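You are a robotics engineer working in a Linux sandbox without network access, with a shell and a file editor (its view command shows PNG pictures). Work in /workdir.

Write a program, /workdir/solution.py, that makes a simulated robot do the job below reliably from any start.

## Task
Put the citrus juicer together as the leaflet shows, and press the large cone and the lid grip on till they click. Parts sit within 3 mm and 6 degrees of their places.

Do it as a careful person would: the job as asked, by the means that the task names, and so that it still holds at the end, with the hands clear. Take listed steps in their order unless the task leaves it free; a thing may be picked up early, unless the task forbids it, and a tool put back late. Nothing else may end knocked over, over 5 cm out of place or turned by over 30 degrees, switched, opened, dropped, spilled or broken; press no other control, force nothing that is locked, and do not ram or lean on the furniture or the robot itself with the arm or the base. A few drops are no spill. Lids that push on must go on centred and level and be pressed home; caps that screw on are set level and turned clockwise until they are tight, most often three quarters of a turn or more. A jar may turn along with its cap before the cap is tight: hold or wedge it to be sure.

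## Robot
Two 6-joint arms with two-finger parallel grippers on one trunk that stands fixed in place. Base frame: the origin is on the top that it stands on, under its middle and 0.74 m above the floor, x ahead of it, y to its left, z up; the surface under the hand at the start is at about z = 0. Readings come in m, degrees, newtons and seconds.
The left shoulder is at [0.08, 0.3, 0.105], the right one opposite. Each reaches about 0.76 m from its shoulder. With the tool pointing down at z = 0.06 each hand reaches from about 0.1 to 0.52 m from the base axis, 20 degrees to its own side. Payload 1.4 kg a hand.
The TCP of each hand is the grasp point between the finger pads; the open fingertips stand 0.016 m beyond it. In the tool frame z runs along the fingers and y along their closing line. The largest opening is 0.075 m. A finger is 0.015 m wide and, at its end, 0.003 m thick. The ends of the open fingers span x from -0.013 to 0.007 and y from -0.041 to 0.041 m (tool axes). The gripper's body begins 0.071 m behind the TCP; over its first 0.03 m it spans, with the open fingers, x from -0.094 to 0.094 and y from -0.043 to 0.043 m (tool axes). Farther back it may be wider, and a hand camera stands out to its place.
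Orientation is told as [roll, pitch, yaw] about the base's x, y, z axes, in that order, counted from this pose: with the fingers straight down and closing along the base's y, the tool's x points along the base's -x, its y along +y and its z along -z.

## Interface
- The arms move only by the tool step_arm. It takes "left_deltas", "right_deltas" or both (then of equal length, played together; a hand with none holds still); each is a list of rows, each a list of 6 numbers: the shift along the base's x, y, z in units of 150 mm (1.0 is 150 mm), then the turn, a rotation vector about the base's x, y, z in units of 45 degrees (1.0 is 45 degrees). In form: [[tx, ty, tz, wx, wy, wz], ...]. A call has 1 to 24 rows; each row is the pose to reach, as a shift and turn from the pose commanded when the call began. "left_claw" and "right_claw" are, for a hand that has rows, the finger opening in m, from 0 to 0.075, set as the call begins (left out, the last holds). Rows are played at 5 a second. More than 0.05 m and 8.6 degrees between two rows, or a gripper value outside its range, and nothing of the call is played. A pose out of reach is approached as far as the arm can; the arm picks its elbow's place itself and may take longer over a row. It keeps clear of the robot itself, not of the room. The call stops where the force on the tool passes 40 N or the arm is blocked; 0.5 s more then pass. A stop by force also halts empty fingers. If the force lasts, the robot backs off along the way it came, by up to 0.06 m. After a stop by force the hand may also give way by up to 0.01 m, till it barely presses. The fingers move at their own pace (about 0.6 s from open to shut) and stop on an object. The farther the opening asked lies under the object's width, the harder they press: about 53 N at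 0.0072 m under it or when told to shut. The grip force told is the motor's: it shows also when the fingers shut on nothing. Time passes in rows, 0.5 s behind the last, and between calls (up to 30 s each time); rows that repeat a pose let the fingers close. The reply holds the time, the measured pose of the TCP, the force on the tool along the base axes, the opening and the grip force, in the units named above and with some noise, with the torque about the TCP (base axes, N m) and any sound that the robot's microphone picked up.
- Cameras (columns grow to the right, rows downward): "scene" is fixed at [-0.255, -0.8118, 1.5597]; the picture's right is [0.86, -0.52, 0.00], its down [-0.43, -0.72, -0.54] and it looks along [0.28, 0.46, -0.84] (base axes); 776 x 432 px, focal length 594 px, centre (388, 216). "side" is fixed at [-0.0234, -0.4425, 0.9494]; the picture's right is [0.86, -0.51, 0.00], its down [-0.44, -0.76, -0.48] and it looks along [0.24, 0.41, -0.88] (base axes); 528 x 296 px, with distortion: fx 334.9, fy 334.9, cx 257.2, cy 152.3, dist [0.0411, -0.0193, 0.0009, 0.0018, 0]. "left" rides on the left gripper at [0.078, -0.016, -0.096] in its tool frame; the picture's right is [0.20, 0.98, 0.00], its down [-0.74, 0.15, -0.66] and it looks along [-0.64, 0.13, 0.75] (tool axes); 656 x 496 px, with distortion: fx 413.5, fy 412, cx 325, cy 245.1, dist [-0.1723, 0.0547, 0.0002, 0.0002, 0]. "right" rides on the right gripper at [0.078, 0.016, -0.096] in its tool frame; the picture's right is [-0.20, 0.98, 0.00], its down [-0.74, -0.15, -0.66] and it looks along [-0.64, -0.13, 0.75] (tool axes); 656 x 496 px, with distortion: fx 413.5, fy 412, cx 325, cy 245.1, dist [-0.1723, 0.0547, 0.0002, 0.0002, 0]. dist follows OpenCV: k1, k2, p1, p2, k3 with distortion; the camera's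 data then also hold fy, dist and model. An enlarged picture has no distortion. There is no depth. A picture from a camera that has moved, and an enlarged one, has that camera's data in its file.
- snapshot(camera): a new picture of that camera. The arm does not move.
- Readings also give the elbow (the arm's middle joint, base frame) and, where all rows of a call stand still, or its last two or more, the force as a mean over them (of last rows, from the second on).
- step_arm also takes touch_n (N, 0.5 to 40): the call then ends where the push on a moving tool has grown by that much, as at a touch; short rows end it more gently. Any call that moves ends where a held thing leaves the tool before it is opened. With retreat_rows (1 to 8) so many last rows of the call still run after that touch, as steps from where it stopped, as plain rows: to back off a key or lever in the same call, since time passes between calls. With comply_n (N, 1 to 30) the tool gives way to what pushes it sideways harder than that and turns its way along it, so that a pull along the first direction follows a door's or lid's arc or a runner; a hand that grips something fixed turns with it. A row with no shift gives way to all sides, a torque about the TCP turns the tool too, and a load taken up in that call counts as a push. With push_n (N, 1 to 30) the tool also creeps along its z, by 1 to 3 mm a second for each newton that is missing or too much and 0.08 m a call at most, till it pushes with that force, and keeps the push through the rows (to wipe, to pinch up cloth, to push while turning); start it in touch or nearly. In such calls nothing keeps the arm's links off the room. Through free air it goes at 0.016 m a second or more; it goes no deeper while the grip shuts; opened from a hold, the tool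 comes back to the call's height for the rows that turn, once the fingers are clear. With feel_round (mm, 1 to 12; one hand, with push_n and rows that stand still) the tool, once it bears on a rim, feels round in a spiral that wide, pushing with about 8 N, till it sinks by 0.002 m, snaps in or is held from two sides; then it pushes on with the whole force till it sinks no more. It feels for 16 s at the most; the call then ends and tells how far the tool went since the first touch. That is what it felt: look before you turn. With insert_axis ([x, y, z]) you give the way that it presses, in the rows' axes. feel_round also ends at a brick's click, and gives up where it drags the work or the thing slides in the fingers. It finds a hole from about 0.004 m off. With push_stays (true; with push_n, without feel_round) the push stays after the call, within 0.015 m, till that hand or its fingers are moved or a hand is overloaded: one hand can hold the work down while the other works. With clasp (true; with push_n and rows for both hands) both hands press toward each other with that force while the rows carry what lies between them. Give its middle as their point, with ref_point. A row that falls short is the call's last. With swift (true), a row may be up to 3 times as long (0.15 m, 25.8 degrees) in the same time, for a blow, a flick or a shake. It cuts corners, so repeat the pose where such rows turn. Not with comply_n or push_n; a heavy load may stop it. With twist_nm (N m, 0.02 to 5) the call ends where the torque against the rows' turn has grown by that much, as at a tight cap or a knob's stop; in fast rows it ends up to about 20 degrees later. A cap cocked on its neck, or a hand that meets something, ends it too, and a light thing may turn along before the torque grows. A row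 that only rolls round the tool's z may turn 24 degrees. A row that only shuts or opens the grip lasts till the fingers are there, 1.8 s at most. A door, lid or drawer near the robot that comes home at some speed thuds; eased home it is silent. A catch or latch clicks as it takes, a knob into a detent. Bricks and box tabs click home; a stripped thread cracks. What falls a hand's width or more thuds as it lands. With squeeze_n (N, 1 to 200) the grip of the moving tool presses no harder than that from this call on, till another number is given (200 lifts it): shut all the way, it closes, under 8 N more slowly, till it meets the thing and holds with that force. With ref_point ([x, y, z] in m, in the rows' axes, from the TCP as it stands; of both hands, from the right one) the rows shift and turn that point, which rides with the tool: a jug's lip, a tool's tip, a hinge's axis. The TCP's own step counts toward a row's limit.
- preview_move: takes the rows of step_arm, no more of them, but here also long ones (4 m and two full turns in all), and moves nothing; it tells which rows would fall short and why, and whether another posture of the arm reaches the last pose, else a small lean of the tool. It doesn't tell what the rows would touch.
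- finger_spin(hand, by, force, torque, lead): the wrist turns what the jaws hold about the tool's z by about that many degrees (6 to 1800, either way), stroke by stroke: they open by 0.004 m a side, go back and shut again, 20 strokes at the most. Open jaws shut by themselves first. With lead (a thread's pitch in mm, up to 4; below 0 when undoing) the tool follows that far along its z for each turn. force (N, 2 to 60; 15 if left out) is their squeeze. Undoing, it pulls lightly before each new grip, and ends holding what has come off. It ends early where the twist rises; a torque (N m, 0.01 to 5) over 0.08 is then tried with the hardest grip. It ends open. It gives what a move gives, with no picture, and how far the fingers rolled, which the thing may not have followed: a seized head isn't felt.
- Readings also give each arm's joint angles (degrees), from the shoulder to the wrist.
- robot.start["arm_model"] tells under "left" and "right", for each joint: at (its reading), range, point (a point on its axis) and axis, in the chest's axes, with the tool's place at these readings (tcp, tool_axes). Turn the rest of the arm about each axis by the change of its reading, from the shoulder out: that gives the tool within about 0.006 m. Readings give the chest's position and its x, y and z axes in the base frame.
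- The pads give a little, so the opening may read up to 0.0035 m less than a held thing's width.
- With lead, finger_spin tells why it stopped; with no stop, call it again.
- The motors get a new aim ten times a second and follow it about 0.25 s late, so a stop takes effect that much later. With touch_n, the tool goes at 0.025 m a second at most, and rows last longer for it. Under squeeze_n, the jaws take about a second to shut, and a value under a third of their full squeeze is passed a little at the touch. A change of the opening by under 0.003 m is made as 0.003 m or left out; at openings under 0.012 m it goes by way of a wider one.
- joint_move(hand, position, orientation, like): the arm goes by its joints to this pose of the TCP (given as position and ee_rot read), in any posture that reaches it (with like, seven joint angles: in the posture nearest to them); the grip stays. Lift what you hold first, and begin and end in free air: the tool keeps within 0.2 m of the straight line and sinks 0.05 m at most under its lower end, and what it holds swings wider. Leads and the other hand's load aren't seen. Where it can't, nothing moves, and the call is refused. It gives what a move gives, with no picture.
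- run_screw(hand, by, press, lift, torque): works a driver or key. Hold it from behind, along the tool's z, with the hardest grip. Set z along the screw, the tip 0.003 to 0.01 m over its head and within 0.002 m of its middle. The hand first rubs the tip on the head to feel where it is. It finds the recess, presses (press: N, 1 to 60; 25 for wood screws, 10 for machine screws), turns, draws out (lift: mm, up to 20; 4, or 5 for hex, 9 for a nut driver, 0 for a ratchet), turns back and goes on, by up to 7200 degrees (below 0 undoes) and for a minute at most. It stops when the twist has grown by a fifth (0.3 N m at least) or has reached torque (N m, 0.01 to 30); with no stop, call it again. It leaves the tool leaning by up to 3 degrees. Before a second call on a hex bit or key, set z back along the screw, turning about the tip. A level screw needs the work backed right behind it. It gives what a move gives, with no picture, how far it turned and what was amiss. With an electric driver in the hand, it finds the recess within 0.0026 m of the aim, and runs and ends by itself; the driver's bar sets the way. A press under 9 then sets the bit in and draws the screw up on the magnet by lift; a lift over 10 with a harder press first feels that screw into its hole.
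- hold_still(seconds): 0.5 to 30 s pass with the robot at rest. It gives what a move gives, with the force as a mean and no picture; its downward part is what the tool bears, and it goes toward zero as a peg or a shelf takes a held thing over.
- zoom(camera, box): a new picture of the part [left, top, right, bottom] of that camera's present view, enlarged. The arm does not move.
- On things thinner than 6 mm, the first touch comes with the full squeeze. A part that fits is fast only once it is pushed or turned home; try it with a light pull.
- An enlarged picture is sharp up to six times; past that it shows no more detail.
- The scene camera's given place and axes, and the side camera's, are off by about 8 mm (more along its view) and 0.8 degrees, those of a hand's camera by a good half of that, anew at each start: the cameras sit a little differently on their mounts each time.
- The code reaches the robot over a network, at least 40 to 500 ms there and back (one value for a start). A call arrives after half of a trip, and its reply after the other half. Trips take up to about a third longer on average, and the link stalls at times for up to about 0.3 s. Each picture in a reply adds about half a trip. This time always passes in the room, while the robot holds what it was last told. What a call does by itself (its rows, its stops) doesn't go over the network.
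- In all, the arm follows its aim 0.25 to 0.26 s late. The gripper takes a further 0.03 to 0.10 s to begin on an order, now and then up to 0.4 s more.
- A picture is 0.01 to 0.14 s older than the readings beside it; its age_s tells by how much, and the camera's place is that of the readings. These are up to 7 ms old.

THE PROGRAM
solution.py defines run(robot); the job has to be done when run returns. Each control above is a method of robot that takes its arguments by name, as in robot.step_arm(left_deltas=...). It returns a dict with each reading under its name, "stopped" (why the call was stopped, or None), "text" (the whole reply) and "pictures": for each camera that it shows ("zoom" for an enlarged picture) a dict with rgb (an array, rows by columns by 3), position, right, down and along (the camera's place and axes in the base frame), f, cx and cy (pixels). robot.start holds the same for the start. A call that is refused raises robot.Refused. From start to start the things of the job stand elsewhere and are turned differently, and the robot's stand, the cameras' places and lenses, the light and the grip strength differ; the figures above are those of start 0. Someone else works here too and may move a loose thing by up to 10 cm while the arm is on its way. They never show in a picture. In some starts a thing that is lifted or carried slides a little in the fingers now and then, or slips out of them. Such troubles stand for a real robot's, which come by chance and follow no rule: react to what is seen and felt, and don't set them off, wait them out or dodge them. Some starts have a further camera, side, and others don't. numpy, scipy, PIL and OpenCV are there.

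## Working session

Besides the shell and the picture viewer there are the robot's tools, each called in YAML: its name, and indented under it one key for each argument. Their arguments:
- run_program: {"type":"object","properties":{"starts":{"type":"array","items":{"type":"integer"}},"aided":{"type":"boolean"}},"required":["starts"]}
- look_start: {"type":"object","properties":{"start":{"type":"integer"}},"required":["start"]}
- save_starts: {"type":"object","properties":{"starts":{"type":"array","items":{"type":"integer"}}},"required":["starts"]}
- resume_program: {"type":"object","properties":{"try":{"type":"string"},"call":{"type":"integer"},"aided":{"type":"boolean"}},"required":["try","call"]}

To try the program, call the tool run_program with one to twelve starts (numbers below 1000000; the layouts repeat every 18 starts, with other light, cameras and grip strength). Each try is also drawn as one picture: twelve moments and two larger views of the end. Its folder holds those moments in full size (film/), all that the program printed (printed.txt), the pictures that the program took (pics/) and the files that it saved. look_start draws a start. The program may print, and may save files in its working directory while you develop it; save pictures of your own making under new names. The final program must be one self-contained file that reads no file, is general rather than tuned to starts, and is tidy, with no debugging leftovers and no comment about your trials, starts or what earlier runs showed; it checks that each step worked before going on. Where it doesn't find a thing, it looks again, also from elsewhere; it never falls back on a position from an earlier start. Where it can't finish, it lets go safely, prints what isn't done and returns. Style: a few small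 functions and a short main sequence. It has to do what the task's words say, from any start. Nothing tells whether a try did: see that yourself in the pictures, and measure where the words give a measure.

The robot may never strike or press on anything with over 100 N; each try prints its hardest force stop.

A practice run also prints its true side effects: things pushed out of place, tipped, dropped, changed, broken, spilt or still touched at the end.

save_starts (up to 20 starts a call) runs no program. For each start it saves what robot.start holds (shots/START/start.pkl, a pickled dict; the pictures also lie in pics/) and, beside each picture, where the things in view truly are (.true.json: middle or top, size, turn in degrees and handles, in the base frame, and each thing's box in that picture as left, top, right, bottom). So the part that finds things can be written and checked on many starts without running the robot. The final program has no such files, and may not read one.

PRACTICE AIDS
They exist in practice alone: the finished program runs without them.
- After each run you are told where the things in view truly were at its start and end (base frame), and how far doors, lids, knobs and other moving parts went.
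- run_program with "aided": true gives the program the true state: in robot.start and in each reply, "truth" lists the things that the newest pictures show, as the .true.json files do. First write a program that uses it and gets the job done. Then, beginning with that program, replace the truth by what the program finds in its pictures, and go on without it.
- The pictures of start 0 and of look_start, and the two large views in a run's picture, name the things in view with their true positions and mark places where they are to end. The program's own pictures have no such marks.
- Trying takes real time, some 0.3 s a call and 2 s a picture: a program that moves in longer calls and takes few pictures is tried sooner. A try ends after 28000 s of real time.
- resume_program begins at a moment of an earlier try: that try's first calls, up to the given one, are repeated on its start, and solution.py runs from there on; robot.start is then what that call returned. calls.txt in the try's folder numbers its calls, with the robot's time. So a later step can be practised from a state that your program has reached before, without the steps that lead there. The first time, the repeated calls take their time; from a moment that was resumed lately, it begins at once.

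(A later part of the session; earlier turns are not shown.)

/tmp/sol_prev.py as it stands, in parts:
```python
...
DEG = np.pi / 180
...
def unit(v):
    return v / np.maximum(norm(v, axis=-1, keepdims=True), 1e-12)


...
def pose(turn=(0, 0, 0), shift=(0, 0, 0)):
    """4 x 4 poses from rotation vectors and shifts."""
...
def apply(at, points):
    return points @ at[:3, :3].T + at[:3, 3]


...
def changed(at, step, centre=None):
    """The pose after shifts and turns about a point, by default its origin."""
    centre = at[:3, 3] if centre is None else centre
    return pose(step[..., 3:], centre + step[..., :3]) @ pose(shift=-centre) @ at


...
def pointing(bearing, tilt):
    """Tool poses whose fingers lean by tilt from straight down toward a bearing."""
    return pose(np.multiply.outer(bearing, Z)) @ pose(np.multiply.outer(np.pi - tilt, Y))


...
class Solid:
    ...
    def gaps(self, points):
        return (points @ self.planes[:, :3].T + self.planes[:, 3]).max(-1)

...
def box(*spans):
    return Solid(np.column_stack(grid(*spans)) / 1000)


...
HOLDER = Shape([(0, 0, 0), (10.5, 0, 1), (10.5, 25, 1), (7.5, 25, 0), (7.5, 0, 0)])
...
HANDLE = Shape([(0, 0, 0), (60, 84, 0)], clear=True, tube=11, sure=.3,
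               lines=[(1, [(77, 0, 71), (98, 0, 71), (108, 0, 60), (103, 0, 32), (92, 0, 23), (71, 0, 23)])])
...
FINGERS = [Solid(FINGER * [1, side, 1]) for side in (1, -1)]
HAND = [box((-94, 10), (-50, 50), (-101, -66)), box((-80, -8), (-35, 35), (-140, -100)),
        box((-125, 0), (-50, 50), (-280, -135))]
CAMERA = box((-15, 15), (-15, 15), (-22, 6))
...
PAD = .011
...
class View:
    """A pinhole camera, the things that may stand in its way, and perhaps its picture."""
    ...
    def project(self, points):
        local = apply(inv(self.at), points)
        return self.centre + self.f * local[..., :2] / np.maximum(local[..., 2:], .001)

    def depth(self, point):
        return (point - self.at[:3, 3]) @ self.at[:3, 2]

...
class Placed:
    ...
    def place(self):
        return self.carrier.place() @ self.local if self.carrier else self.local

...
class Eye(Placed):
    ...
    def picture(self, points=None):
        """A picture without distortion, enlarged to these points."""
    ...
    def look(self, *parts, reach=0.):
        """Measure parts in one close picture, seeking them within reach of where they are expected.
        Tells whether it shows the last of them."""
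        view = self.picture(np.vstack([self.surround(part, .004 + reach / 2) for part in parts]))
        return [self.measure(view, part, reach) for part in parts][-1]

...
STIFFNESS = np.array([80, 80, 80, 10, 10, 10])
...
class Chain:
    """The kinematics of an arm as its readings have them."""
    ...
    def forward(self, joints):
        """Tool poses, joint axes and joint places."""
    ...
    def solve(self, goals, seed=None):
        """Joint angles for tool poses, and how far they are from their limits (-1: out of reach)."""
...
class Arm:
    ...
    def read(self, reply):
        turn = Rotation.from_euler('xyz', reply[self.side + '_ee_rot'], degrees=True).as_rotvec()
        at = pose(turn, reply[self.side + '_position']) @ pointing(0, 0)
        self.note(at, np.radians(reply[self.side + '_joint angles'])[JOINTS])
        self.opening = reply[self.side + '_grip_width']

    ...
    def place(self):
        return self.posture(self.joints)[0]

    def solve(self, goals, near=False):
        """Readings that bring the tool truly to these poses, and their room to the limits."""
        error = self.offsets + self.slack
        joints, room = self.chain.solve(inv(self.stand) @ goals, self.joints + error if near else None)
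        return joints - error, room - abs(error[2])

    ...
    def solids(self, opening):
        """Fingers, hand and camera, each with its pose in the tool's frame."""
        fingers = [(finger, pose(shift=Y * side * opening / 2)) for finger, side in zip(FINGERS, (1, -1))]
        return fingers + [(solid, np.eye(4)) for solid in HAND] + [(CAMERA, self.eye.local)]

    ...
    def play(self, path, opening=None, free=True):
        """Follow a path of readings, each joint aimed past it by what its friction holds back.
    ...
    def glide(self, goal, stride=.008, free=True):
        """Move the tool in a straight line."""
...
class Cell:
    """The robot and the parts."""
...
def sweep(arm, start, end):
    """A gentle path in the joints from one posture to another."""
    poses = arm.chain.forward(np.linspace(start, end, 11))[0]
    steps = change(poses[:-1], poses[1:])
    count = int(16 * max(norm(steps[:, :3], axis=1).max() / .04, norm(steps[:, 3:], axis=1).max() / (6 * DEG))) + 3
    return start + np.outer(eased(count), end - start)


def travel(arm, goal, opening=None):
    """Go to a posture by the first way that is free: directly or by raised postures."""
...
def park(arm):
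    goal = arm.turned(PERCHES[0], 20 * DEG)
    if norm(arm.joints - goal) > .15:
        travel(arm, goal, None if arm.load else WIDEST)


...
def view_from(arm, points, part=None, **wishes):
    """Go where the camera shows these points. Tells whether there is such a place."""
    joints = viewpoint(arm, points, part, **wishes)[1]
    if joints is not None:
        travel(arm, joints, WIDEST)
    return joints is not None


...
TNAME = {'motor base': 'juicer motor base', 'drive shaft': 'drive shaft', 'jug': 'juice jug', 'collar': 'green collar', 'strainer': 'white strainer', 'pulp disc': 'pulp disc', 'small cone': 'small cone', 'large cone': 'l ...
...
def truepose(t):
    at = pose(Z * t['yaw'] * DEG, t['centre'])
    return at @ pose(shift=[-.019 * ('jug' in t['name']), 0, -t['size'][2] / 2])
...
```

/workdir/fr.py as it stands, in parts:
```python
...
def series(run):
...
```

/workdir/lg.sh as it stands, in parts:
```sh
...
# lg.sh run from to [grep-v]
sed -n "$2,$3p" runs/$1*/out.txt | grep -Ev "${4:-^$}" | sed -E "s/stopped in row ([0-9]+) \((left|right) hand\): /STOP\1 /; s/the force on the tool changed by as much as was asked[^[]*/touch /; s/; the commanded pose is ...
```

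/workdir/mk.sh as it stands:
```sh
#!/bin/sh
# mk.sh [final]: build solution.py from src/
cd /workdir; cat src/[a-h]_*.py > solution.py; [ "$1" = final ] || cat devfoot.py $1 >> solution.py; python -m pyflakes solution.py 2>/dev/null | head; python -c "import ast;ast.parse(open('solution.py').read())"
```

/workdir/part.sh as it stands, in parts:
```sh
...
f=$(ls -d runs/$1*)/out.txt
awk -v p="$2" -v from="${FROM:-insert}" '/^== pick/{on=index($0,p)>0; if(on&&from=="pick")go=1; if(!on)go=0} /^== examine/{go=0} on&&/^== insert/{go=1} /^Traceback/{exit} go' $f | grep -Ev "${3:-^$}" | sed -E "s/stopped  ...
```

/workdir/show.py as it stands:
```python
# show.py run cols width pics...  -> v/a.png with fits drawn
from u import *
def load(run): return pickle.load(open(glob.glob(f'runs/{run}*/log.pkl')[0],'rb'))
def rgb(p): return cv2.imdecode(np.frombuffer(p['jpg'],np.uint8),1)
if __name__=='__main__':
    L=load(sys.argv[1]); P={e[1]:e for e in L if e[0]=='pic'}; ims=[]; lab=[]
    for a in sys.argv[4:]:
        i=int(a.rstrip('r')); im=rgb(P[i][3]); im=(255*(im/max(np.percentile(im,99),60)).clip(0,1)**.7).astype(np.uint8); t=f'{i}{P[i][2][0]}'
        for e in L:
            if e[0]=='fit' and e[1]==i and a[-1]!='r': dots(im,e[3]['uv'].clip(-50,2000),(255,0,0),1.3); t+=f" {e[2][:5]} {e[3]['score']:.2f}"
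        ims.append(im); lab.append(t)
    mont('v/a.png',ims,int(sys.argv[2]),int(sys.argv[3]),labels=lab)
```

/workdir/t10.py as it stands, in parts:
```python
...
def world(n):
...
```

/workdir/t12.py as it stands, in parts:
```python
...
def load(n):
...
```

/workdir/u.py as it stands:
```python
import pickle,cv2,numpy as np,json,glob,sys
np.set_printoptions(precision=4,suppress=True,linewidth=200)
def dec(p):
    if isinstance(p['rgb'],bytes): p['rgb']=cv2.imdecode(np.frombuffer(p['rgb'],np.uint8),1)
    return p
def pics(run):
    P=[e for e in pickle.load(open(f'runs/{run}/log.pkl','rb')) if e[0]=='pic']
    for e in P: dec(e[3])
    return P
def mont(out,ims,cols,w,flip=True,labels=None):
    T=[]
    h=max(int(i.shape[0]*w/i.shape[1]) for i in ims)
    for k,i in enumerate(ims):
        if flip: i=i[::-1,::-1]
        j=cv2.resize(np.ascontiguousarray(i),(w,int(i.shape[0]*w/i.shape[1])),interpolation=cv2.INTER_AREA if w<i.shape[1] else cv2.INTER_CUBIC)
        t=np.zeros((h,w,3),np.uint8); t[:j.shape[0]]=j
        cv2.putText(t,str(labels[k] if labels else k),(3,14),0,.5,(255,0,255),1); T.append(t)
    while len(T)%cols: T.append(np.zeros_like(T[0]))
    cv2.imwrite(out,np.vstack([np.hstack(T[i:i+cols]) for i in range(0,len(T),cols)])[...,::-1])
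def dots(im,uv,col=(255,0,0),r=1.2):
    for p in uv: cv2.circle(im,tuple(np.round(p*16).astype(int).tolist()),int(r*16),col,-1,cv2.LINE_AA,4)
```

```bash
cd /workdir
cat > /tmp/a.py <<'E'
import pickle,glob,numpy as np
for d in sorted(glob.glob('runs/01[679]*')):
    L=pickle.load(open(d+'/log.pkl','rb')); T={}; last=None; out=[]
    for e in L:
        if e[0]=='call' and e[4].get('truth'):
            for t in e[4]['truth']: T[t['name']]=t
            if 'small cone' in [t['name'] for t in e[4]['truth']] and 'drive shaft' in T:
                c,s=T['small cone'],T['drive shaft']
                if np.hypot(*(np.array(c['centre'])-s['centre'])[:2])<.005 and c['centre'][2]<.1855:
                    k=(round((c['centre'][2]-.0231)*1000/4)*4,round((c['yaw']-s['yaw']+30)%60-30))
                    if last is None or k[0]!=last[0] or abs(k[1]-last[1])>2: out.append(k); last=k
    print(d,out)
E
python /tmp/a.py
```

```text
runs/016_start13 [(160, 8), (148, 4), (140, 3), (140, 0)]
runs/016_start15 [(160, 12), (160, 9), (152, 5), (140, 4), (140, 0)]
runs/017_start13 [(148, 2), (140, 2)]
runs/017_start15 [(148, -3), (140, -2)]
runs/019_start10 [(160, -24), (160, -21)]
runs/019_start12 [(160, -19), (160, -16), (160, -13), (160, -18), (160, -15), (160, -21), (160, -25), (160, -21), (160, -18), (160, -23), (160, -20)]
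runs/019_start15 [(160, 16), (160, 13), (160, 27), (160, 16), (160, 22), (160, -28), (160, -23)]
runs/019_start5 [(160, -1), (144, 0), (140, 0)]
```

```bash
cd /workdir; grep -n "small cone" runs/019_start15/out.txt | sed -n 1,14p | cut -c1-110; python - <<'E'
from show import *
L=load('019_start15'); P={e[1]:e for e in L if e[0]=='pic'}
F=[e for e in L if e[0]=='fit' and e[2]=='small cone']
ims=[];lab=[]
for e in [F[i] for i in (1,2,3,4,5,6,7,8)]:
    im=rgb(P[e[1]][3]); uv=e[3]['uv']; lo=np.maximum(uv.min(0)-15,0).astype(int); hi=(uv.max(0)+15).astype(int)
    im=im[lo[1]:hi[1],lo[0]:hi[0]]; ims.append((255*(im/max(np.percentile(im,99.5),60)).clip(0,1)).astype(np.uint8)); lab.append(f"{e[1]} {P[e[1]][3]['truth']['small cone']['yaw']}")
mont('v/a.png',ims,4,300,labels=lab)
E
```

```text
19:   detect scene small cone False False
44:   detect right small cone False False
52:   detect right small cone False False
62:   detect left small cone False False
69:   detect left small cone False False
72:   detect scene small cone False False
78:   detect left small cone False False
79:   detect scene small cone False False
85:   detect right small cone False False
86:   detect scene small cone False False
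89:   detect left small cone False False
90:   detect scene small cone False False
94:   detect right small cone False False
95:   detect scene small cone False False
```

View /workdir/v/a.png

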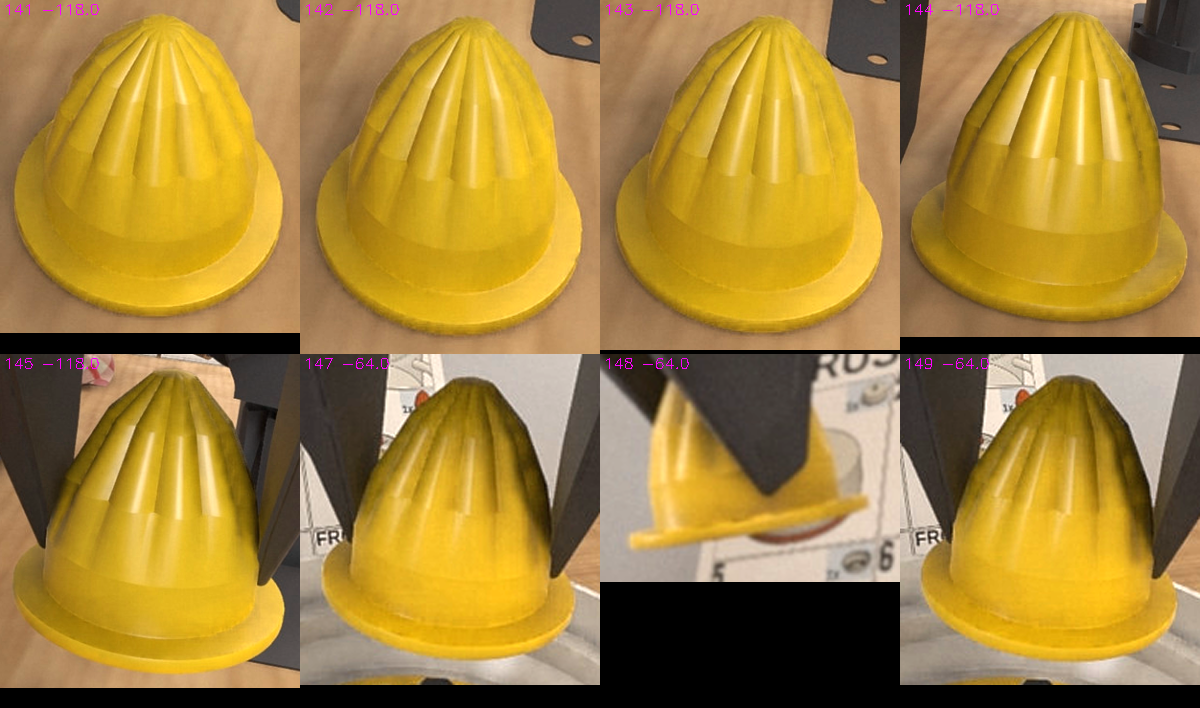

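```bash
cd /workdir; cat > at.sh <<'E'
#!/bin/sh
# at.sh run fromcall tocall [grep-v]
f=$(ls -d runs/$1*)/out.txt
awk -v a=$2 -v b=$3 '/^#/{n=substr($1,2)+0} n>=a&&n<=b' $f | grep -Ev "${4:-^$}" | sed -E "s/stopped in row ([0-9]+) \((left|right) hand\): /STOP\1 /; s/; the commanded pose is now the measured one//g; s/\. /  /g; s/ +/ /g; s/\[ /[/g; s/ \]/]/g; s/ n[0-9]+ inn/ inn/; s/ sd [0-9.]+//" | cut -c1-${W:-140}
E
chmod +x at.sh; ./at.sh 019_start12 160 182; echo; ./at.sh 019_start5 316 331; echo;  ./at.sh 019_start15 510 524
```

```text
#160 t393 l n8 [319.5 126.3 45.3] F [-2 2 3] w 64.8 
#161 t395 l n7 [319.7 126.3 45.3] F [-1 3 2] w 64.8 
#162 t397 l n7 [319.7 126.3 45.3] F [-1 3 3] w 64.8 
#163 t399 l n7 [319.8 126.3 45.3] F [-1 3 1] w 64.8 
#164 t402 l n7 [319.8 126.2 45.4] F [-1 3 2] w 64.8 
#165 t404 l n7 [320 126.4 45.2] F [0 1 1] w 64.8 
#166 t406 l n8 [318.9 124.7 44.4] F [0 2 3] w 64.8 
 p60 l collar: ok 0.77 inn [-0.9 -0.2 0.4] 0.2 err [-5 -2.1 -2.4] tilt 0.3/0
#168 t409 l n8 [321.3 122.5 42.8] F [-2 9 7] w 64.4 
 p61 l collar: ok 0.70 inn [0.1 -0.5 0.1] 0.3 err [-5 -2.2 -2.5] tilt 0.2/0
#170 t413 l n10 [323.5 119.6 42.1] F [-4 12 10] w 64.4 
#171 t416 l n10 [323.2 120.1 41.8] F [-4 11 9] w 64.4 
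#172 t419 l n10 [323.3 119.9 41.8] F [-4 11 8] w 64.4 
#173 t421 l n10 [323.3 119.8 41.6] F [-2 9 9] w 64.4 
#174 t424 l n10 [323.3 119.5 41.7] F [-5 11 8] w 64.4 
#175 t427 l n10 [323.3 119.4 41.8] F [-4 11 9] w 64.8 
#176 t430 l n10 [323.3 119.3 41.8] F [-3 9 8] w 64.8 
#177 t433 l n10 [323.4 119.3 41.7] F [-4 9 9] w 64.8 
#178 t435 l n8 [325.1 121 41] F [0 0 0] w 0.0 
!! SETBACK the fingers missed the collar
#179 t437 l n6 [325.4 121.8 40.9] F [1 -1 0] w 19.9 
#180 t440 l n10 [324.2 122.3 70.1] F [2 -1 1] w 19.9 
== seek 
== examine collar
#181 t444 l n15 [257.5 158.1 150.2] F [-1 1 -1] w 74.5 
 p62 l collar: ok 0.87 inn [0 0 0.] 0.0 err [-4.9 -1.7 -2.5] tilt 0.2/0
 detect left collar False 0.87
== plan collar left tilt 34.9 to None
== pick left collar 

#316 t718 l n13 [121.5 -80.2 128.5] F [-1 1 0] w 74.6 
 p120 l small cone: ok 0.69 inn [0 0 0.] 0.0 err [-4.1 -5.6 -1.5] tilt 0.8/0
 detect left small cone False 0.69
== plan small cone left tilt 30.9 to None
== pick left small cone 
#318 t725 l n10 [141 -134.5 79.7] F [1 -3 1] w 61.6 
 p121 l small cone: ok 0.74 inn [-0.4 0.8 -0.7] 0.2 err [-4.4 -5.6 0.6] tilt 0.9/0
#320 t728 l n8 [141.7 -134.3 70.2] F [1 -2 2] w 61.6 
 p122 l small cone: ok 0.73 inn [0.5 -0 0.1] 0.1 err [-4.2 -5.5 0.6] tilt 0.8/0
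#322 t732 l n11 [141.7 -134 28.7] F [0 0 0] w 61.6 
 p123 l small cone: ok 0.64 inn [-0.1 1.4 -0.4] 0.5 err [-4.1 -5.6 1.1] tilt 0.7/0
#324 t734 l n8 [141.7 -132.6 23.2] F [0 2 0] w 61.6 
#325 t737 l n7 [142.7 -134.2 23.9] F [0 2 0] w 61.6 
#326 t739 l n6 [142.5 -134.2 23.9] F [0 0 0] w 39.4 
#327 t742 l n13 [143.7 -136 80] F [0 1 -2] w 0.0 ['STOP10 the held thing left the tool']
!! SETBACK the small cone slipped out
#328 t744 l n6 [143.3 -135.4 79.4] F [0 0 0] w 20.0 
#329 t747 l n9 [143.7 -135.2 106.6] F [0 -3 0] w 20.0 
== seek 
 p125 s small cone: ok 0.79 inn [0 0 0.] 0.0 err [8.7 -25.6 -30] tilt 1.9/0
 detect scene small cone False 0.79
== examine small cone

#511 t1024 l n9 [333.9 201 83.7] F [1 -1 0] w 61.7 
 p208 l small cone: ok 0.75 inn [1.1 1.8 -0.5] 0.5 err [12.6 3.5 -0.8] tilt 0.3/0
#513 t1027 l n8 [334.6 202.1 76.8] F [0 -1 1] w 61.7 
 p209 l small cone: ok 0.73 inn [0.2 0.2 -0.3] 0.1 err [12.4 3.6 -0.8] tilt 0.3/0
#515 t1030 l n11 [333.9 202.7 34.9] F [0 0 0] w 61.7 
 p210 l small cone: ok 0.68 inn [-0.3 1.2 0] 0.1 err [12.6 3.5 -0.3] tilt 0.3/0
#517 t1033 l n7 [332.6 203.6 31.3] F [0 -1 0] w 61.7 
#518 t1034 l n6 [333.7 202.4 32] F [0 0 0] w 61.7 
#519 t1036 l n6 [333.7 202.4 32] F [-1 1 0] w 39.7 
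#520 t1039 l n13 [335.7 201.9 88.2] F [1 0 -3] w 0.0 ['STOP9 the held thing left the tool']
!! SETBACK the small cone slipped out
#521 t1041 l n6 [335.4 201.9 88.1] F [0 0 0] w 20.1 
#522 t1044 l n10 [334.8 202.2 120.7] F [1 0 2] w 20.1 
== seek 
 p212 s small cone: ok 0.82 inn [0 0 0.] 0.0 err [20 20.6 -21.8] tilt 1.6/0
 detect scene small cone False 0.82
== examine small cone
```

```bash
cd /workdir; cat > /tmp/a.py <<'E'
from fr import *
import re
for d in sorted(glob.glob('runs/01[679]*')):
    L=pickle.load(open(d+'/log.pkl','rb')); P={e[1]:e[3] for e in L if e[0]=='pic'}; out=[]; cur=[]; lastc=None
    for e in L:
        if e[0]=='fit' and e[2]==sys.argv[1] and e[3]['score']>.5:
            p=P[e[1]]
            if norm((p['tool']-e[3]['at'])[:3,3])<.03:
                pad=apply(inv(e[3]['at'])@p['tool'],PAD*Z)
                s=f"{pad[2]*1e3:.0f}/{p['opening']*1e3:.1f}"
                if e[3]['carrier'] is None and cur and lastc is not None: out.append(cur); cur=[]
                if e[3]['carrier'] in('left','right'): cur.append(s)
                lastc=e[3]['carrier']
    out.append(cur); print(d[5:],[' '.join(c[:2]+c[2:][-1:]) for c in out if c][:5])
E
python /tmp/a.py "small cone"; python /tmp/a.py "large cone"; python show.py 019_start12 2 600 60 61r
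```

```text
016_start13 ['14/40.0 14/40.0 14/40.0']
016_start15 ['14/40.0 14/40.0 14/40.0']
017_start13 ['14/40.0 14/40.0 14/40.0']
017_start15 ['14/40.0 19/40.0 19/40.0']
019_start10 ['17/39.3 17/39.3 16/39.3', '15/39.3 14/39.3 15/39.3', '14/39.5 15/39.5 14/39.5', '14/39.5 14/39.5 14/39.5', '15/39.5 15/39.5 15/39.5']
019_start12 ['14/39.5 14/39.5 14/39.5', '15/39.5 15/39.5 15/39.5', '13/39.5 13/39.5 13/39.5', '14/39.5 14/39.5 14/39.5', '13/39.5 13/39.5 13/39.5']
019_start15 ['15/39.4 16/39.4 15/39.4', '14/39.7 12/39.7 14/39.7', '15/39.4 15/39.4 15/39.4', '15/39.7 15/39.7 15/39.7', '15/39.4 15/39.4 15/39.4']
019_start5 ['15/39.4 15/39.4 15/39.4']
016_start13 ['9/57.2 9/57.2 10/57.2']
016_start15 ['9/57.0 10/57.0 10/57.0']
017_start13 ['9/57.2 9/57.2 9/57.2']
017_start15 ['9/57.0 9/57.0 9/57.0']
019_start10 []
019_start12 []
019_start15 []
019_start5 ['9/57.4 9/57.4 11/57.4']
```

View /workdir/runs/019_start12/film.png

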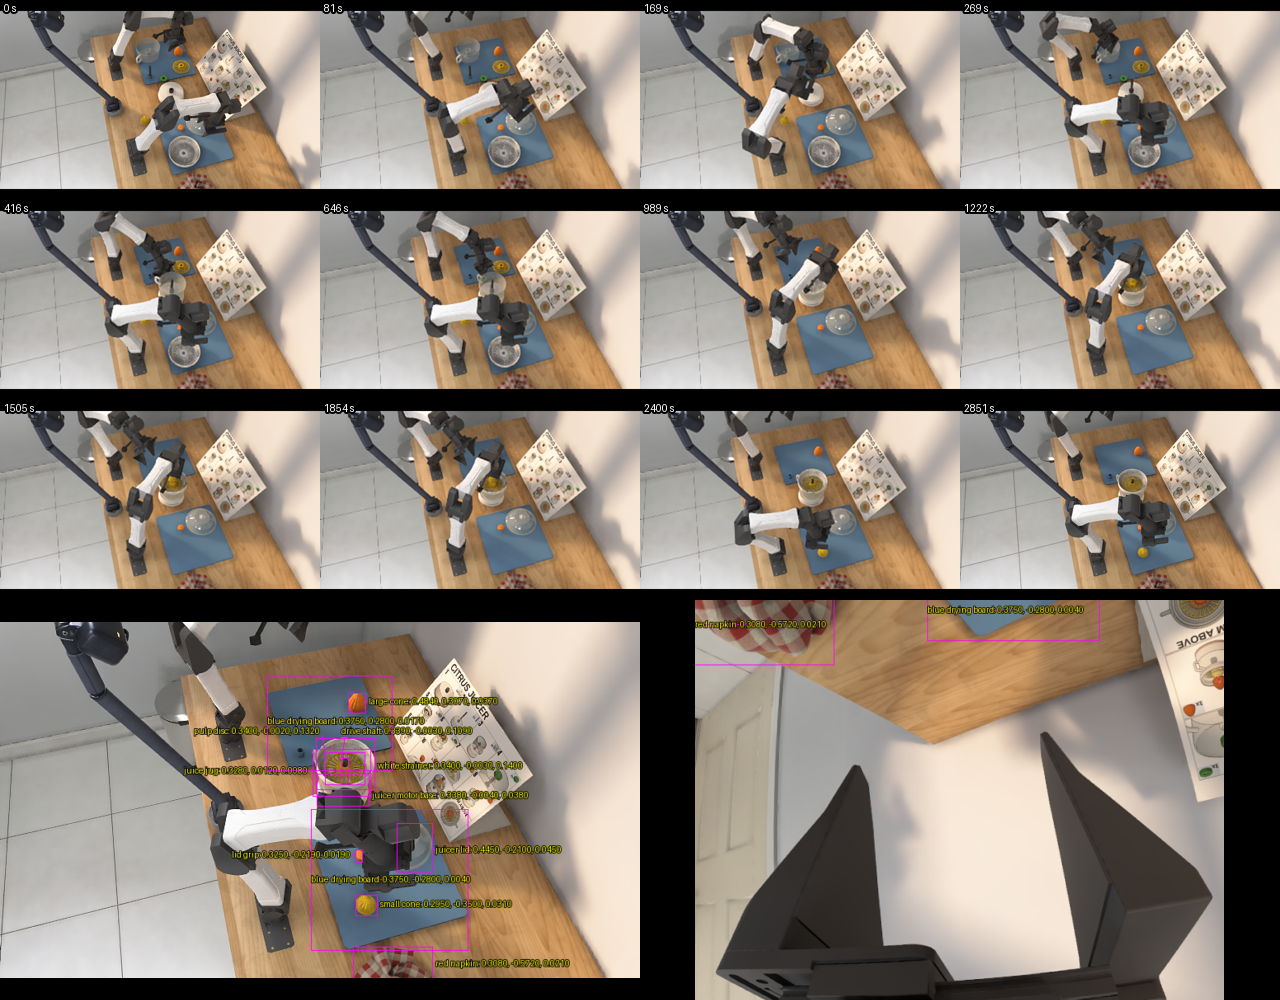

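```bash
cd /workdir; cat > gaps.py <<'E'
# gaps.py run pic : gaps between the hand of that picture and the true parts
from t10 import *
from show import load
L=load(sys.argv[1]); e=[e for e in L if e[0]=='pic' and e[1]==int(sys.argv[2])][0]; p=e[3]
cell=world(0); arm=cell.arms[e[2]=='right']; T=p['truth']; things={}
for part in [cell.base,*cell.steps]:
    things[part.name]=(part.shape,truepose(T[TNAME[part.name]]))
things['handle']=(HANDLE,things['jug'][1]); t0=[t for t in L[0][1]['truth'] if t['name']=='drive shaft'][0]; things['holder']=(HOLDER,truepose(t0))
print(p['tool'], np.degrees(p['joints'][e[2]=='right']))
for i,(solid,at) in enumerate(arm.solids(p['opening'])):
    g={n:solid.gaps(apply(inv(p['tool']@at)@a,s.skin)).min() for n,(s,a) in things.items()}
    print(i,{n:round(v*1e3) for n,v in g.items() if v<.03},'floor',round(apply(p['tool']@at,solid.corners)[:,2].min()*1e3))
E
python gaps.py 019_start12 61; ./at.sh 019_start12 155 160
```

```text
[[-0.4543  0.833   0.3157  0.3221]
 [ 0.6431  0.5519 -0.5309  0.1223]
 [-0.6165 -0.0382 -0.7865  0.0428]
 [ 0.      0.      0.      1.    ]] [ 27.9683  -7.4131 134.98    16.073   71.3447 -25.4412]
0 {'collar': 4} floor 25
1 {'motor base': 25, 'jug': 17, 'collar': 19, 'handle': 15} floor 28
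2 {'jug': 14, 'handle': 19} floor 87
3 {} floor 125
4 {} floor 147
5 {} floor 54
#155 t378 l n22 [292.5 151.5 117] F [-1 -1 1] w 74.5 
 p58 l collar: ok 0.87 inn [0 0 0.] 0.0 err [-4.7 -1 -2.5] tilt 0.2/0
 detect left collar False 0.87
== plan collar left tilt 35.0 to None
== pick left collar 
#157 t387 l n11 [320.5 130.5 53.8] F [0 0 1] w 64.8 
 p59 l collar: ok 0.78 inn [-1 1 0.9] 0.2 err [-4.8 -1.8 -2.3] tilt 0.3/0
#159 t390 l n8 [319.9 127.5 46.1] F [-3 2 4] w 64.8 
#160 t393 l n8 [319.5 126.3 45.3] F [-2 2 3] w 64.8 
```

View /workdir/v/a.png

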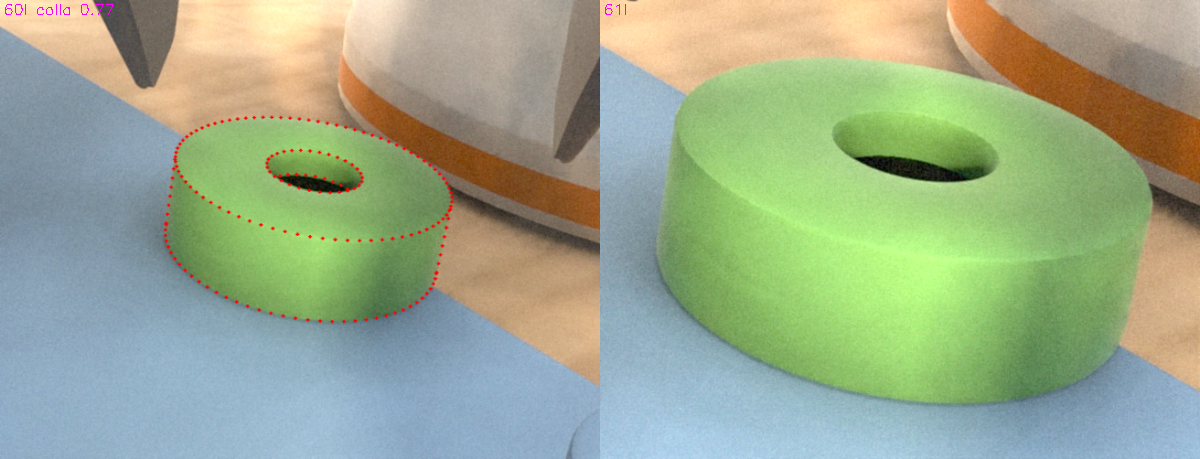

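```bash
cd /workdir; ls runs/019_start12/film | head -20; python - <<'E'
from show import *
import glob
f=sorted(glob.glob('runs/019_start12/film/*'))
im=cv2.imread([x for x in f if 'scene' in x or True][4])[...,::-1]; print(im.shape)
L=load('019_start12'); P={e[1]:e for e in L if e[0]=='pic'}
print([(i,P[i][2][0],P[i][3]['call'],round(P[i][3]['f'])) for i in range(40,100) if P[i][3]['f']<900])
h,w=im.shape[:2]
mont('v/a.png',[im[int(h*.05):int(h*.5),int(w*.4):int(w*.75)]],1,800,flip=False)
E
```

```text
00_0s.png
01_81s.png
02_169s.png
03_269s.png
04_416s.png
05_646s.png
06_989s.png
07_1222s.png
08_1505s.png
09_1854s.png
10_2400s.png
11_2851s.png
(400, 640, 3)
[(41, 'r', 99, 763), (42, 'r', 100, 628), (43, 'l', 104, 364), (44, 'l', 106, 384), (45, 'l', 108, 392), (46, 'l', 113, 359), (48, 'l', 118, 359), (49, 'r', 119, 606), (50, 'l', 120, 370), (51, 'r', 121, 618), (52, 'l', 126, 372), (53, 'r', 127, 645), (54, 'l', 145, 359), (55, 'r', 146, 803), (56, 'l', 150, 571), (57, 'r', 151, 808), (67, 'l', 210, 894), (80, 'l', 278, 510), (82, 'l', 280, 559), (84, 'l', 287, 576), (86, 'l', 294, 522), (88, 'l', 296, 532), (90, 'l', 306, 464), (92, 'l', 315, 444), (94, 'l', 317, 414), (96, 'l', 327, 550), (98, 'l', 339, 520)]
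```

View /workdir/v/a.png

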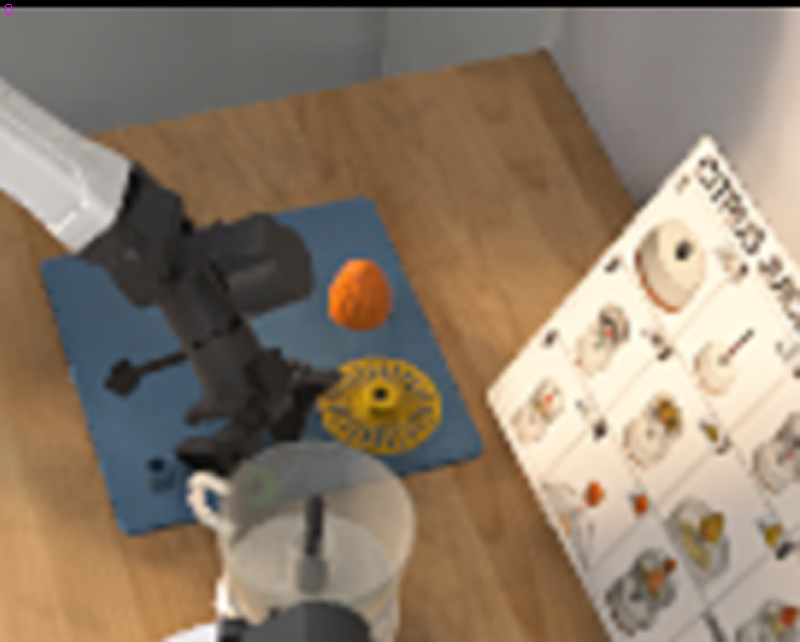

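```bash
cd /workdir; cat > x5.py <<'E'
def _run(robot):
    cell = Cell(robot); l, r = cell.arms; R = []
    for arm in cell.arms:
        arm.glide(pose(shift=arm.place()[:3, 3] * [1, 1, 0] + .2 * Z) @ pointing(0, 22 * DEG), .02)
    for arm in cell.arms: arm.eye.look(arm.fingers)
    park(r)
    at = pose(shift=[.40, .13, .30]) @ pointing(-20 * DEG, 70 * DEG)
    travel(l, l.solve(at)[0], .065)
    pts = apply(at, np.array([[0, 0, -.08], [0, 0, 0], [-.05, 0, -.1], [0, 0, -.15]]))
    view_from(r, pts, None, slope=0., distance=.3)
    for roll in (0, 45, 90, -45, -90, -115):
        q = l.joints.copy(); q[5] = roll * DEG; l.play(sweep(l, l.joints, q))
        v = r.eye.picture(apply(l.place(), box((-110, 110), (-70, 70), (-170, 20)).corners))
        R.append((v.rgb, v.at, v.f, v.centre, l.place(), l.opening, l.eye.local))
    pickle.dump(R, open('R.pkl', 'wb'))
E
./mk.sh x5.py
```

```text
(no output)
```

run_program:
  starts: [12]
  aided: true

```text
start 12: the program ran to its end; ended at 56 s after 21 calls; force stops 0; side effects: none; picture: runs/020_start12/film.png
truly, at the start (base frame, m): juicer motor base middle [0.337, -0.003, 0.038], turned -7.0 degrees; drive shaft middle [0.255, 0.16, 0.062], turned -90.0 degrees; juice jug middle [0.272, 0.327, 0.051], turned -145.0 degrees; green collar middle [0.33, 0.125, 0.015], turned -168.0 degrees; white strainer middle [0.297, -0.355, 0.028], turned -90.0 degrees; pulp disc middle [0.465, 0.19, 0.017], turned -90.0 degrees; small cone middle [0.151, -0.118, 0.023], turned -153.0 degrees; juicer lid middle [0.445, -0.21, 0.045], turned -90.0 degrees; large cone middle [0.484, 0.307, 0.037], turned 11.0 degrees; lid grip middle [0.325, -0.219, 0.019], turned -13.0 degrees; blue drying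 board middle [0.375, 0.28, 0.017], turned -90.0 degrees; blue drying board middle [0.375, -0.28, 0.004], turned -90.0 degrees; red napkin middle [0.308, -0.572, 0.021], its own corners [[0.313, -0.552, 0.001], [0.404, -0.596, 0.002], [0.371, -0.49, 0.001], [0.207, -0.534, 0.001]], 33% lying open; juicer leaflet middle [0.665, -0.027, 0.133], turned -88.0 degrees
truly, at the end (base frame, m): juicer motor base middle [0.337, -0.003, 0.038], turned -7.0 degrees; drive shaft middle [0.255, 0.16, 0.062], turned -90.0 degrees; juice jug middle [0.272, 0.327, 0.051], turned -145.0 degrees; green collar middle [0.33, 0.125, 0.015], turned -168.0 degrees; white strainer middle [0.297, -0.355, 0.028], turned -90.0 degrees; pulp disc middle [0.465, 0.19, 0.017], turned -90.0 degrees; small cone middle [0.151, -0.118, 0.023], turned -153.0 degrees; juicer lid middle [0.445, -0.21, 0.045], turned -90.0 degrees; large cone middle [0.484, 0.307, 0.037], turned 11.0 degrees; lid grip middle [0.325, -0.219, 0.019], turned -13.0 degrees; blue drying board middle [0.375, 0.28, 0.017], turned -90.0 degrees; juicer leaflet middle [0.665, -0.027, 0.133], turned -88.0 degrees

calls 21 t 55.0 cpu 1
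```

```bash
cd /workdir; cat > hand.py <<'E'
from u import *
exec(''.join(open(f).read() for f in sorted(glob.glob('src/[a-c]_*.py'))))
R=pickle.load(open('runs/020_start12/R.pkl','rb')); ims=[]
for rgb,at,f,c,tool,w,eye in R:
    v=View(at,f,c,rgb.shape[1::-1]); im=(255*(rgb/255)**.55).astype(np.uint8).copy()
    S=[(s,pose(shift=Y*k*w/2),(255,0,0)) for s,k in zip(FINGERS,(1,-1))]+[(s,np.eye(4),(0,255,0)) for s in HAND]+[(CAMERA,eye,(0,0,255))]
    for s,a,col in S:
        uv=v.project(apply(tool@a,s.corners)); cv2.polylines(im,[cv2.convexHull(uv.astype(np.int32))],True,col,1,cv2.LINE_AA)
    ims.append(im)
mont('v/a.png',ims,3,520)
E
python hand.py
```

```text
(no output)
```

View /workdir/v/a.png

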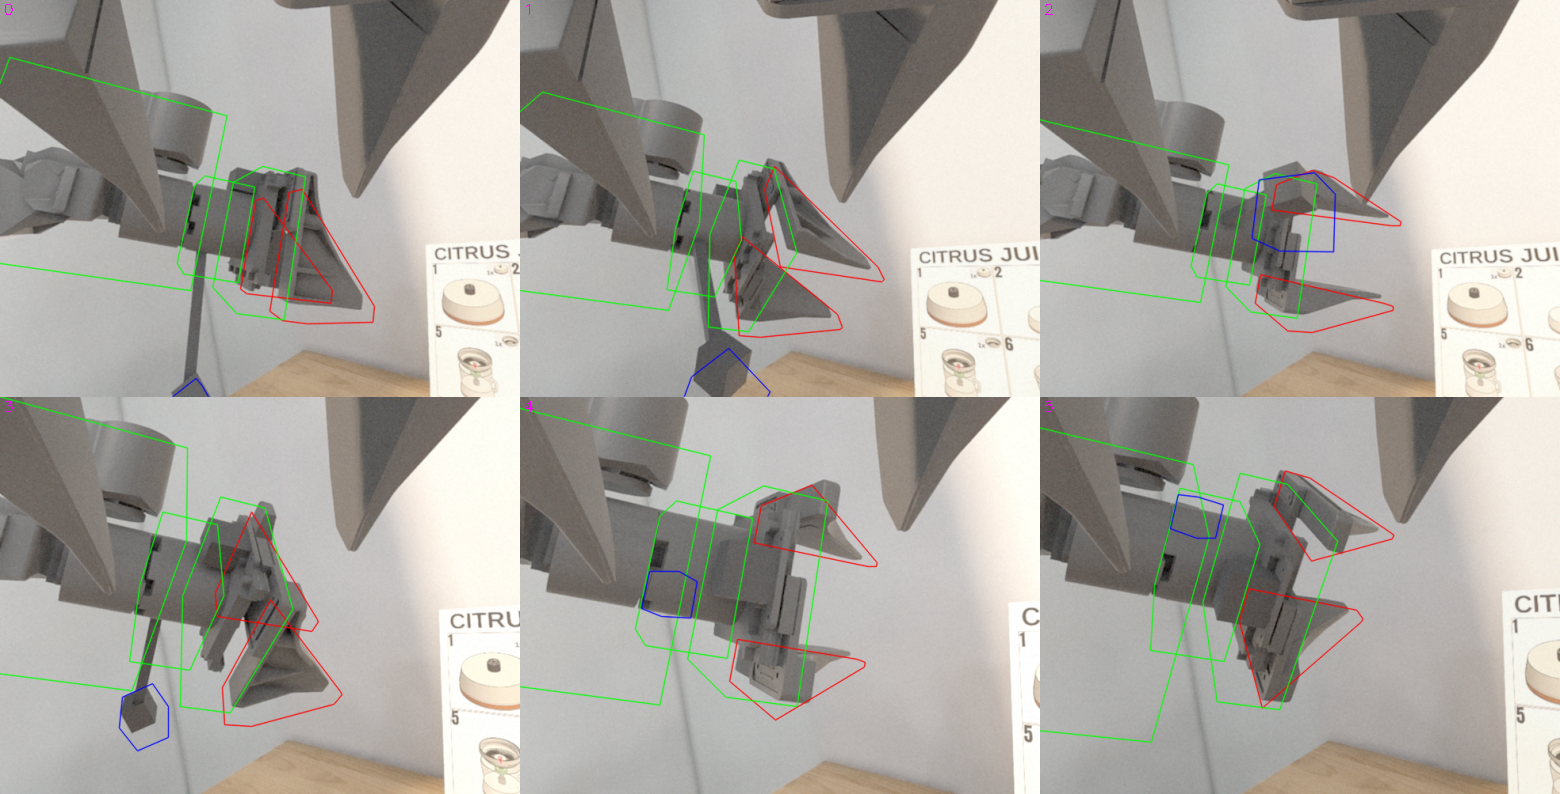

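```bash
cd /workdir; cat > /tmp/a.py <<'E'
from fr import *
S=series('019_start12'); L=pickle.load(open('runs/019_start12/log.pkl','rb')); ch=Chain(L[0][1],'left'); print(np.degrees(ch.limits.T))
for o in S:
    if o['n'] in (157,159,160,161,166,168,170,171,177,178,179) :
        print(o['n'],np.degrees(o['q1']),np.degrees(o['c1']-o['q1']),o['F'],[l for l in o['text'].split('\n') if 'left_torque' in l])
        if o['n']==171:
            at,ax,pt=ch.forward(o['q1']); tau=(o['c1']-o['q1'])*STIFFNESS; J=np.c_[np.cross(ax,at[:3,3]-pt),ax]; w=-np.linalg.solve(J,tau); F=w[:3]; r=np.cross(F,w[3:])/(F@F)
            print('force',F,'line (tool frame)',at[:3,:3].T@r*1e3,at[:3,:3].T@unit(F),'pivots',pt)
E
python /tmp/a.py; grep -n "handle" runs/019_start12/out.txt | head -5 | cut -c1-150
```

```text
[[-148.  -88.   20.  -88.    2. -118.]
 [ 173.  118.  175.   88.  178.  118.]]
157 [ 28.8   -8.58 132.04  22.13  75.5  -25.28] [ 0.05  0.4   0.   -0.55 -0.15 -0.06] [-0.2, 0.5, 1.0] ['left_torque: [0.0, 0.03, 0.03]']
159 [ 28.78  -8.13 133.9   19.02  74.34 -25.02] [ 0.27  0.96  0.11 -0.66  1.03  0.02] [-2.7, 2.1, 3.7] ['left_torque: [-0.56, -0.03, -0.17]']
160 [ 28.48  -7.83 133.91  18.85  73.36 -24.96] [ 0.3   0.68 -0.01  0.17  0.98 -0.06] [-1.5, 2.4, 3.1] ['left_torque: [-0.37, 0.0, -0.09]']
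161 [ 28.57  -7.77 133.83  18.9   73.52 -25.06] [ 0.47  0.61  0.19 -0.54  1.86  0.06] [-1.3, 3.0, 2.4] ['left_torque: [-0.54, 0.01, -0.11]']
166 [ 28.19  -7.52 133.97  18.59  72.18 -25.13] [ 0.27  0.57 -0.1   0.21  1.18 -0.08] [0.1, 1.9, 2.7] ['left_torque: [-0.44, -0.02, -0.15]']
168 [ 27.96  -7.53 135.06  16.19  71.27 -25.4 ] [ 1.13  1.75  0.72 -0.8   3.87  0.14] [-2.4, 9.4, 7.2] ['left_torque: [-1.51, -0.13, -0.47]']
170 [ 27.82  -7.48 135.92  14.03  70.46 -25.44] [ 1.31  2.36  0.58  0.09  4.72 -0.01] [-4.3, 11.5, 10.4] ['left_torque: [-1.87, -0.14, -0.65]']
171 [ 27.76  -7.49 135.94  14.16  70.41 -25.61] [ 1.37  2.37  0.56 -0.04  4.78  0.16] [-4.4, 11.1, 9.3] ['left_torque: [-1.67, -0.09, -0.55]']
force [-5.25 13.06  8.39] line (tool frame) [-120.61  -57.46  -46.61] [ 0.3   0.14 -0.94] pivots [[0.06 0.3  0.06]
 [0.08 0.29 0.11]
 [0.05 0.31 0.37]
 [0.25 0.2  0.26]
 [0.32 0.16 0.23]
 [0.3  0.16 0.18]]
177 [ 27.8   -7.51 136.14  13.68  70.3  -25.47] [1.33 2.39 0.36 0.44 4.89 0.02] [-4.5, 9.2, 9.0] ['left_torque: [-1.72, -0.13, -0.5]']
178 [ 27.66  -7.38 136.16  13.51  70.81 -25.5 ] [ 0.14 -0.13 -0.01  0.17 -0.51  0.03] [0.4, -0.1, -0.2] ['left_torque: [0.03, -0.01, 0.02]']
179 [ 27.53  -7.36 136.11  13.64  70.84 -25.56] [ 0.13 -0.03  0.05 -0.13 -0.03  0.06] [0.9, -1.2, 0.1] ['left_torque: [0.01, 0.0, 0.0]']
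77:   p24 r handle: ok 0.51 n50 inn [-0.1 -0.1  0.6] 0.3 sd 1.8  yaw 67.3/-145.0
158:   p42 r handle: ok 0.41 n50 inn [-0.2 -0.3 -0.7] 0.7 sd 1.8  yaw -142.5/-145.0
```

```bash
cd /workdir; cat > hand.py <<'E'
from u import *
exec(''.join(open(f).read() for f in sorted(glob.glob('src/[a-c]_*.py'))))
from scipy.optimize import least_squares
R=pickle.load(open('runs/020_start12/R.pkl','rb')); ims=[]
# tips seen (montage px, flipped, 520 wide)
seen={0:[(362,304)],1:[(870-520,266),(831-520,315)],2:[(1387-1040,216),(1381-1040,296)],3:[(327,683-397)],4:[(861-520,557-397),(849-520,653-397)],5:[(1378-1040,531-397)]}
def res(x):
    r=[]
    for i,pts in seen.items():
        rgb,at,f,c,tool,w,eye=R[i]; v=View(at,f,c,(656,496)); uv=v.project(apply(changed(tool,np.r_[x[:3],0,0,0]),np.array([[0,w/2+.001,.016],[0,-w/2-.001,.016]])))
        uv=(np.array([655,495])-uv)*520/656
        for p in pts: d=uv-p; r+=list(d[norm(d,axis=1).argmin()])
    return np.array(r)
x=least_squares(res,np.zeros(3),x_scale=.01).x; print(x,res(x).round())
for rgb,at,f,c,tool,w,eye in [R[i] for i in (0,1,3,4)]:
    tool=changed(tool,np.r_[x,0,0,0])
    v=View(at,f*3,c*3+1,rgb.shape[1::-1]); im=cv2.resize((255*(rgb/255)**.55).astype(np.uint8),None,fx=3,fy=3,interpolation=cv2.INTER_CUBIC)
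    S=[(s,pose(shift=Y*k*w/2),(255,0,0)) for s,k in zip(FINGERS,(1,-1))]+[(s,np.eye(4),(0,255,0)) for s in HAND]
    for s,a,col in S:
        uv=v.project(apply(tool@a,s.corners)); cv2.polylines(im,[cv2.convexHull(uv.astype(np.int32))],True,col,1,cv2.LINE_AA)
    m=v.project(apply(tool,np.array([[-.04,0,-.07]])))[0].astype(int); k=int(v.f*.1/v.depth(tool[:3,3]))
    ims.append(im[max(m[1]-k,0):m[1]+k,max(m[0]-int(k*1.2),0):m[0]+int(k*1.3)])
mont('v/a.png',ims,2,600)
E
python hand.py
```

```text
[0.0012 0.0088 0.0028] [ 0. -0. -1. -0. -0. -3. -1.  1. -3.  1.  0.  4.  2.  1.  1. -0.  1. -4.]
```

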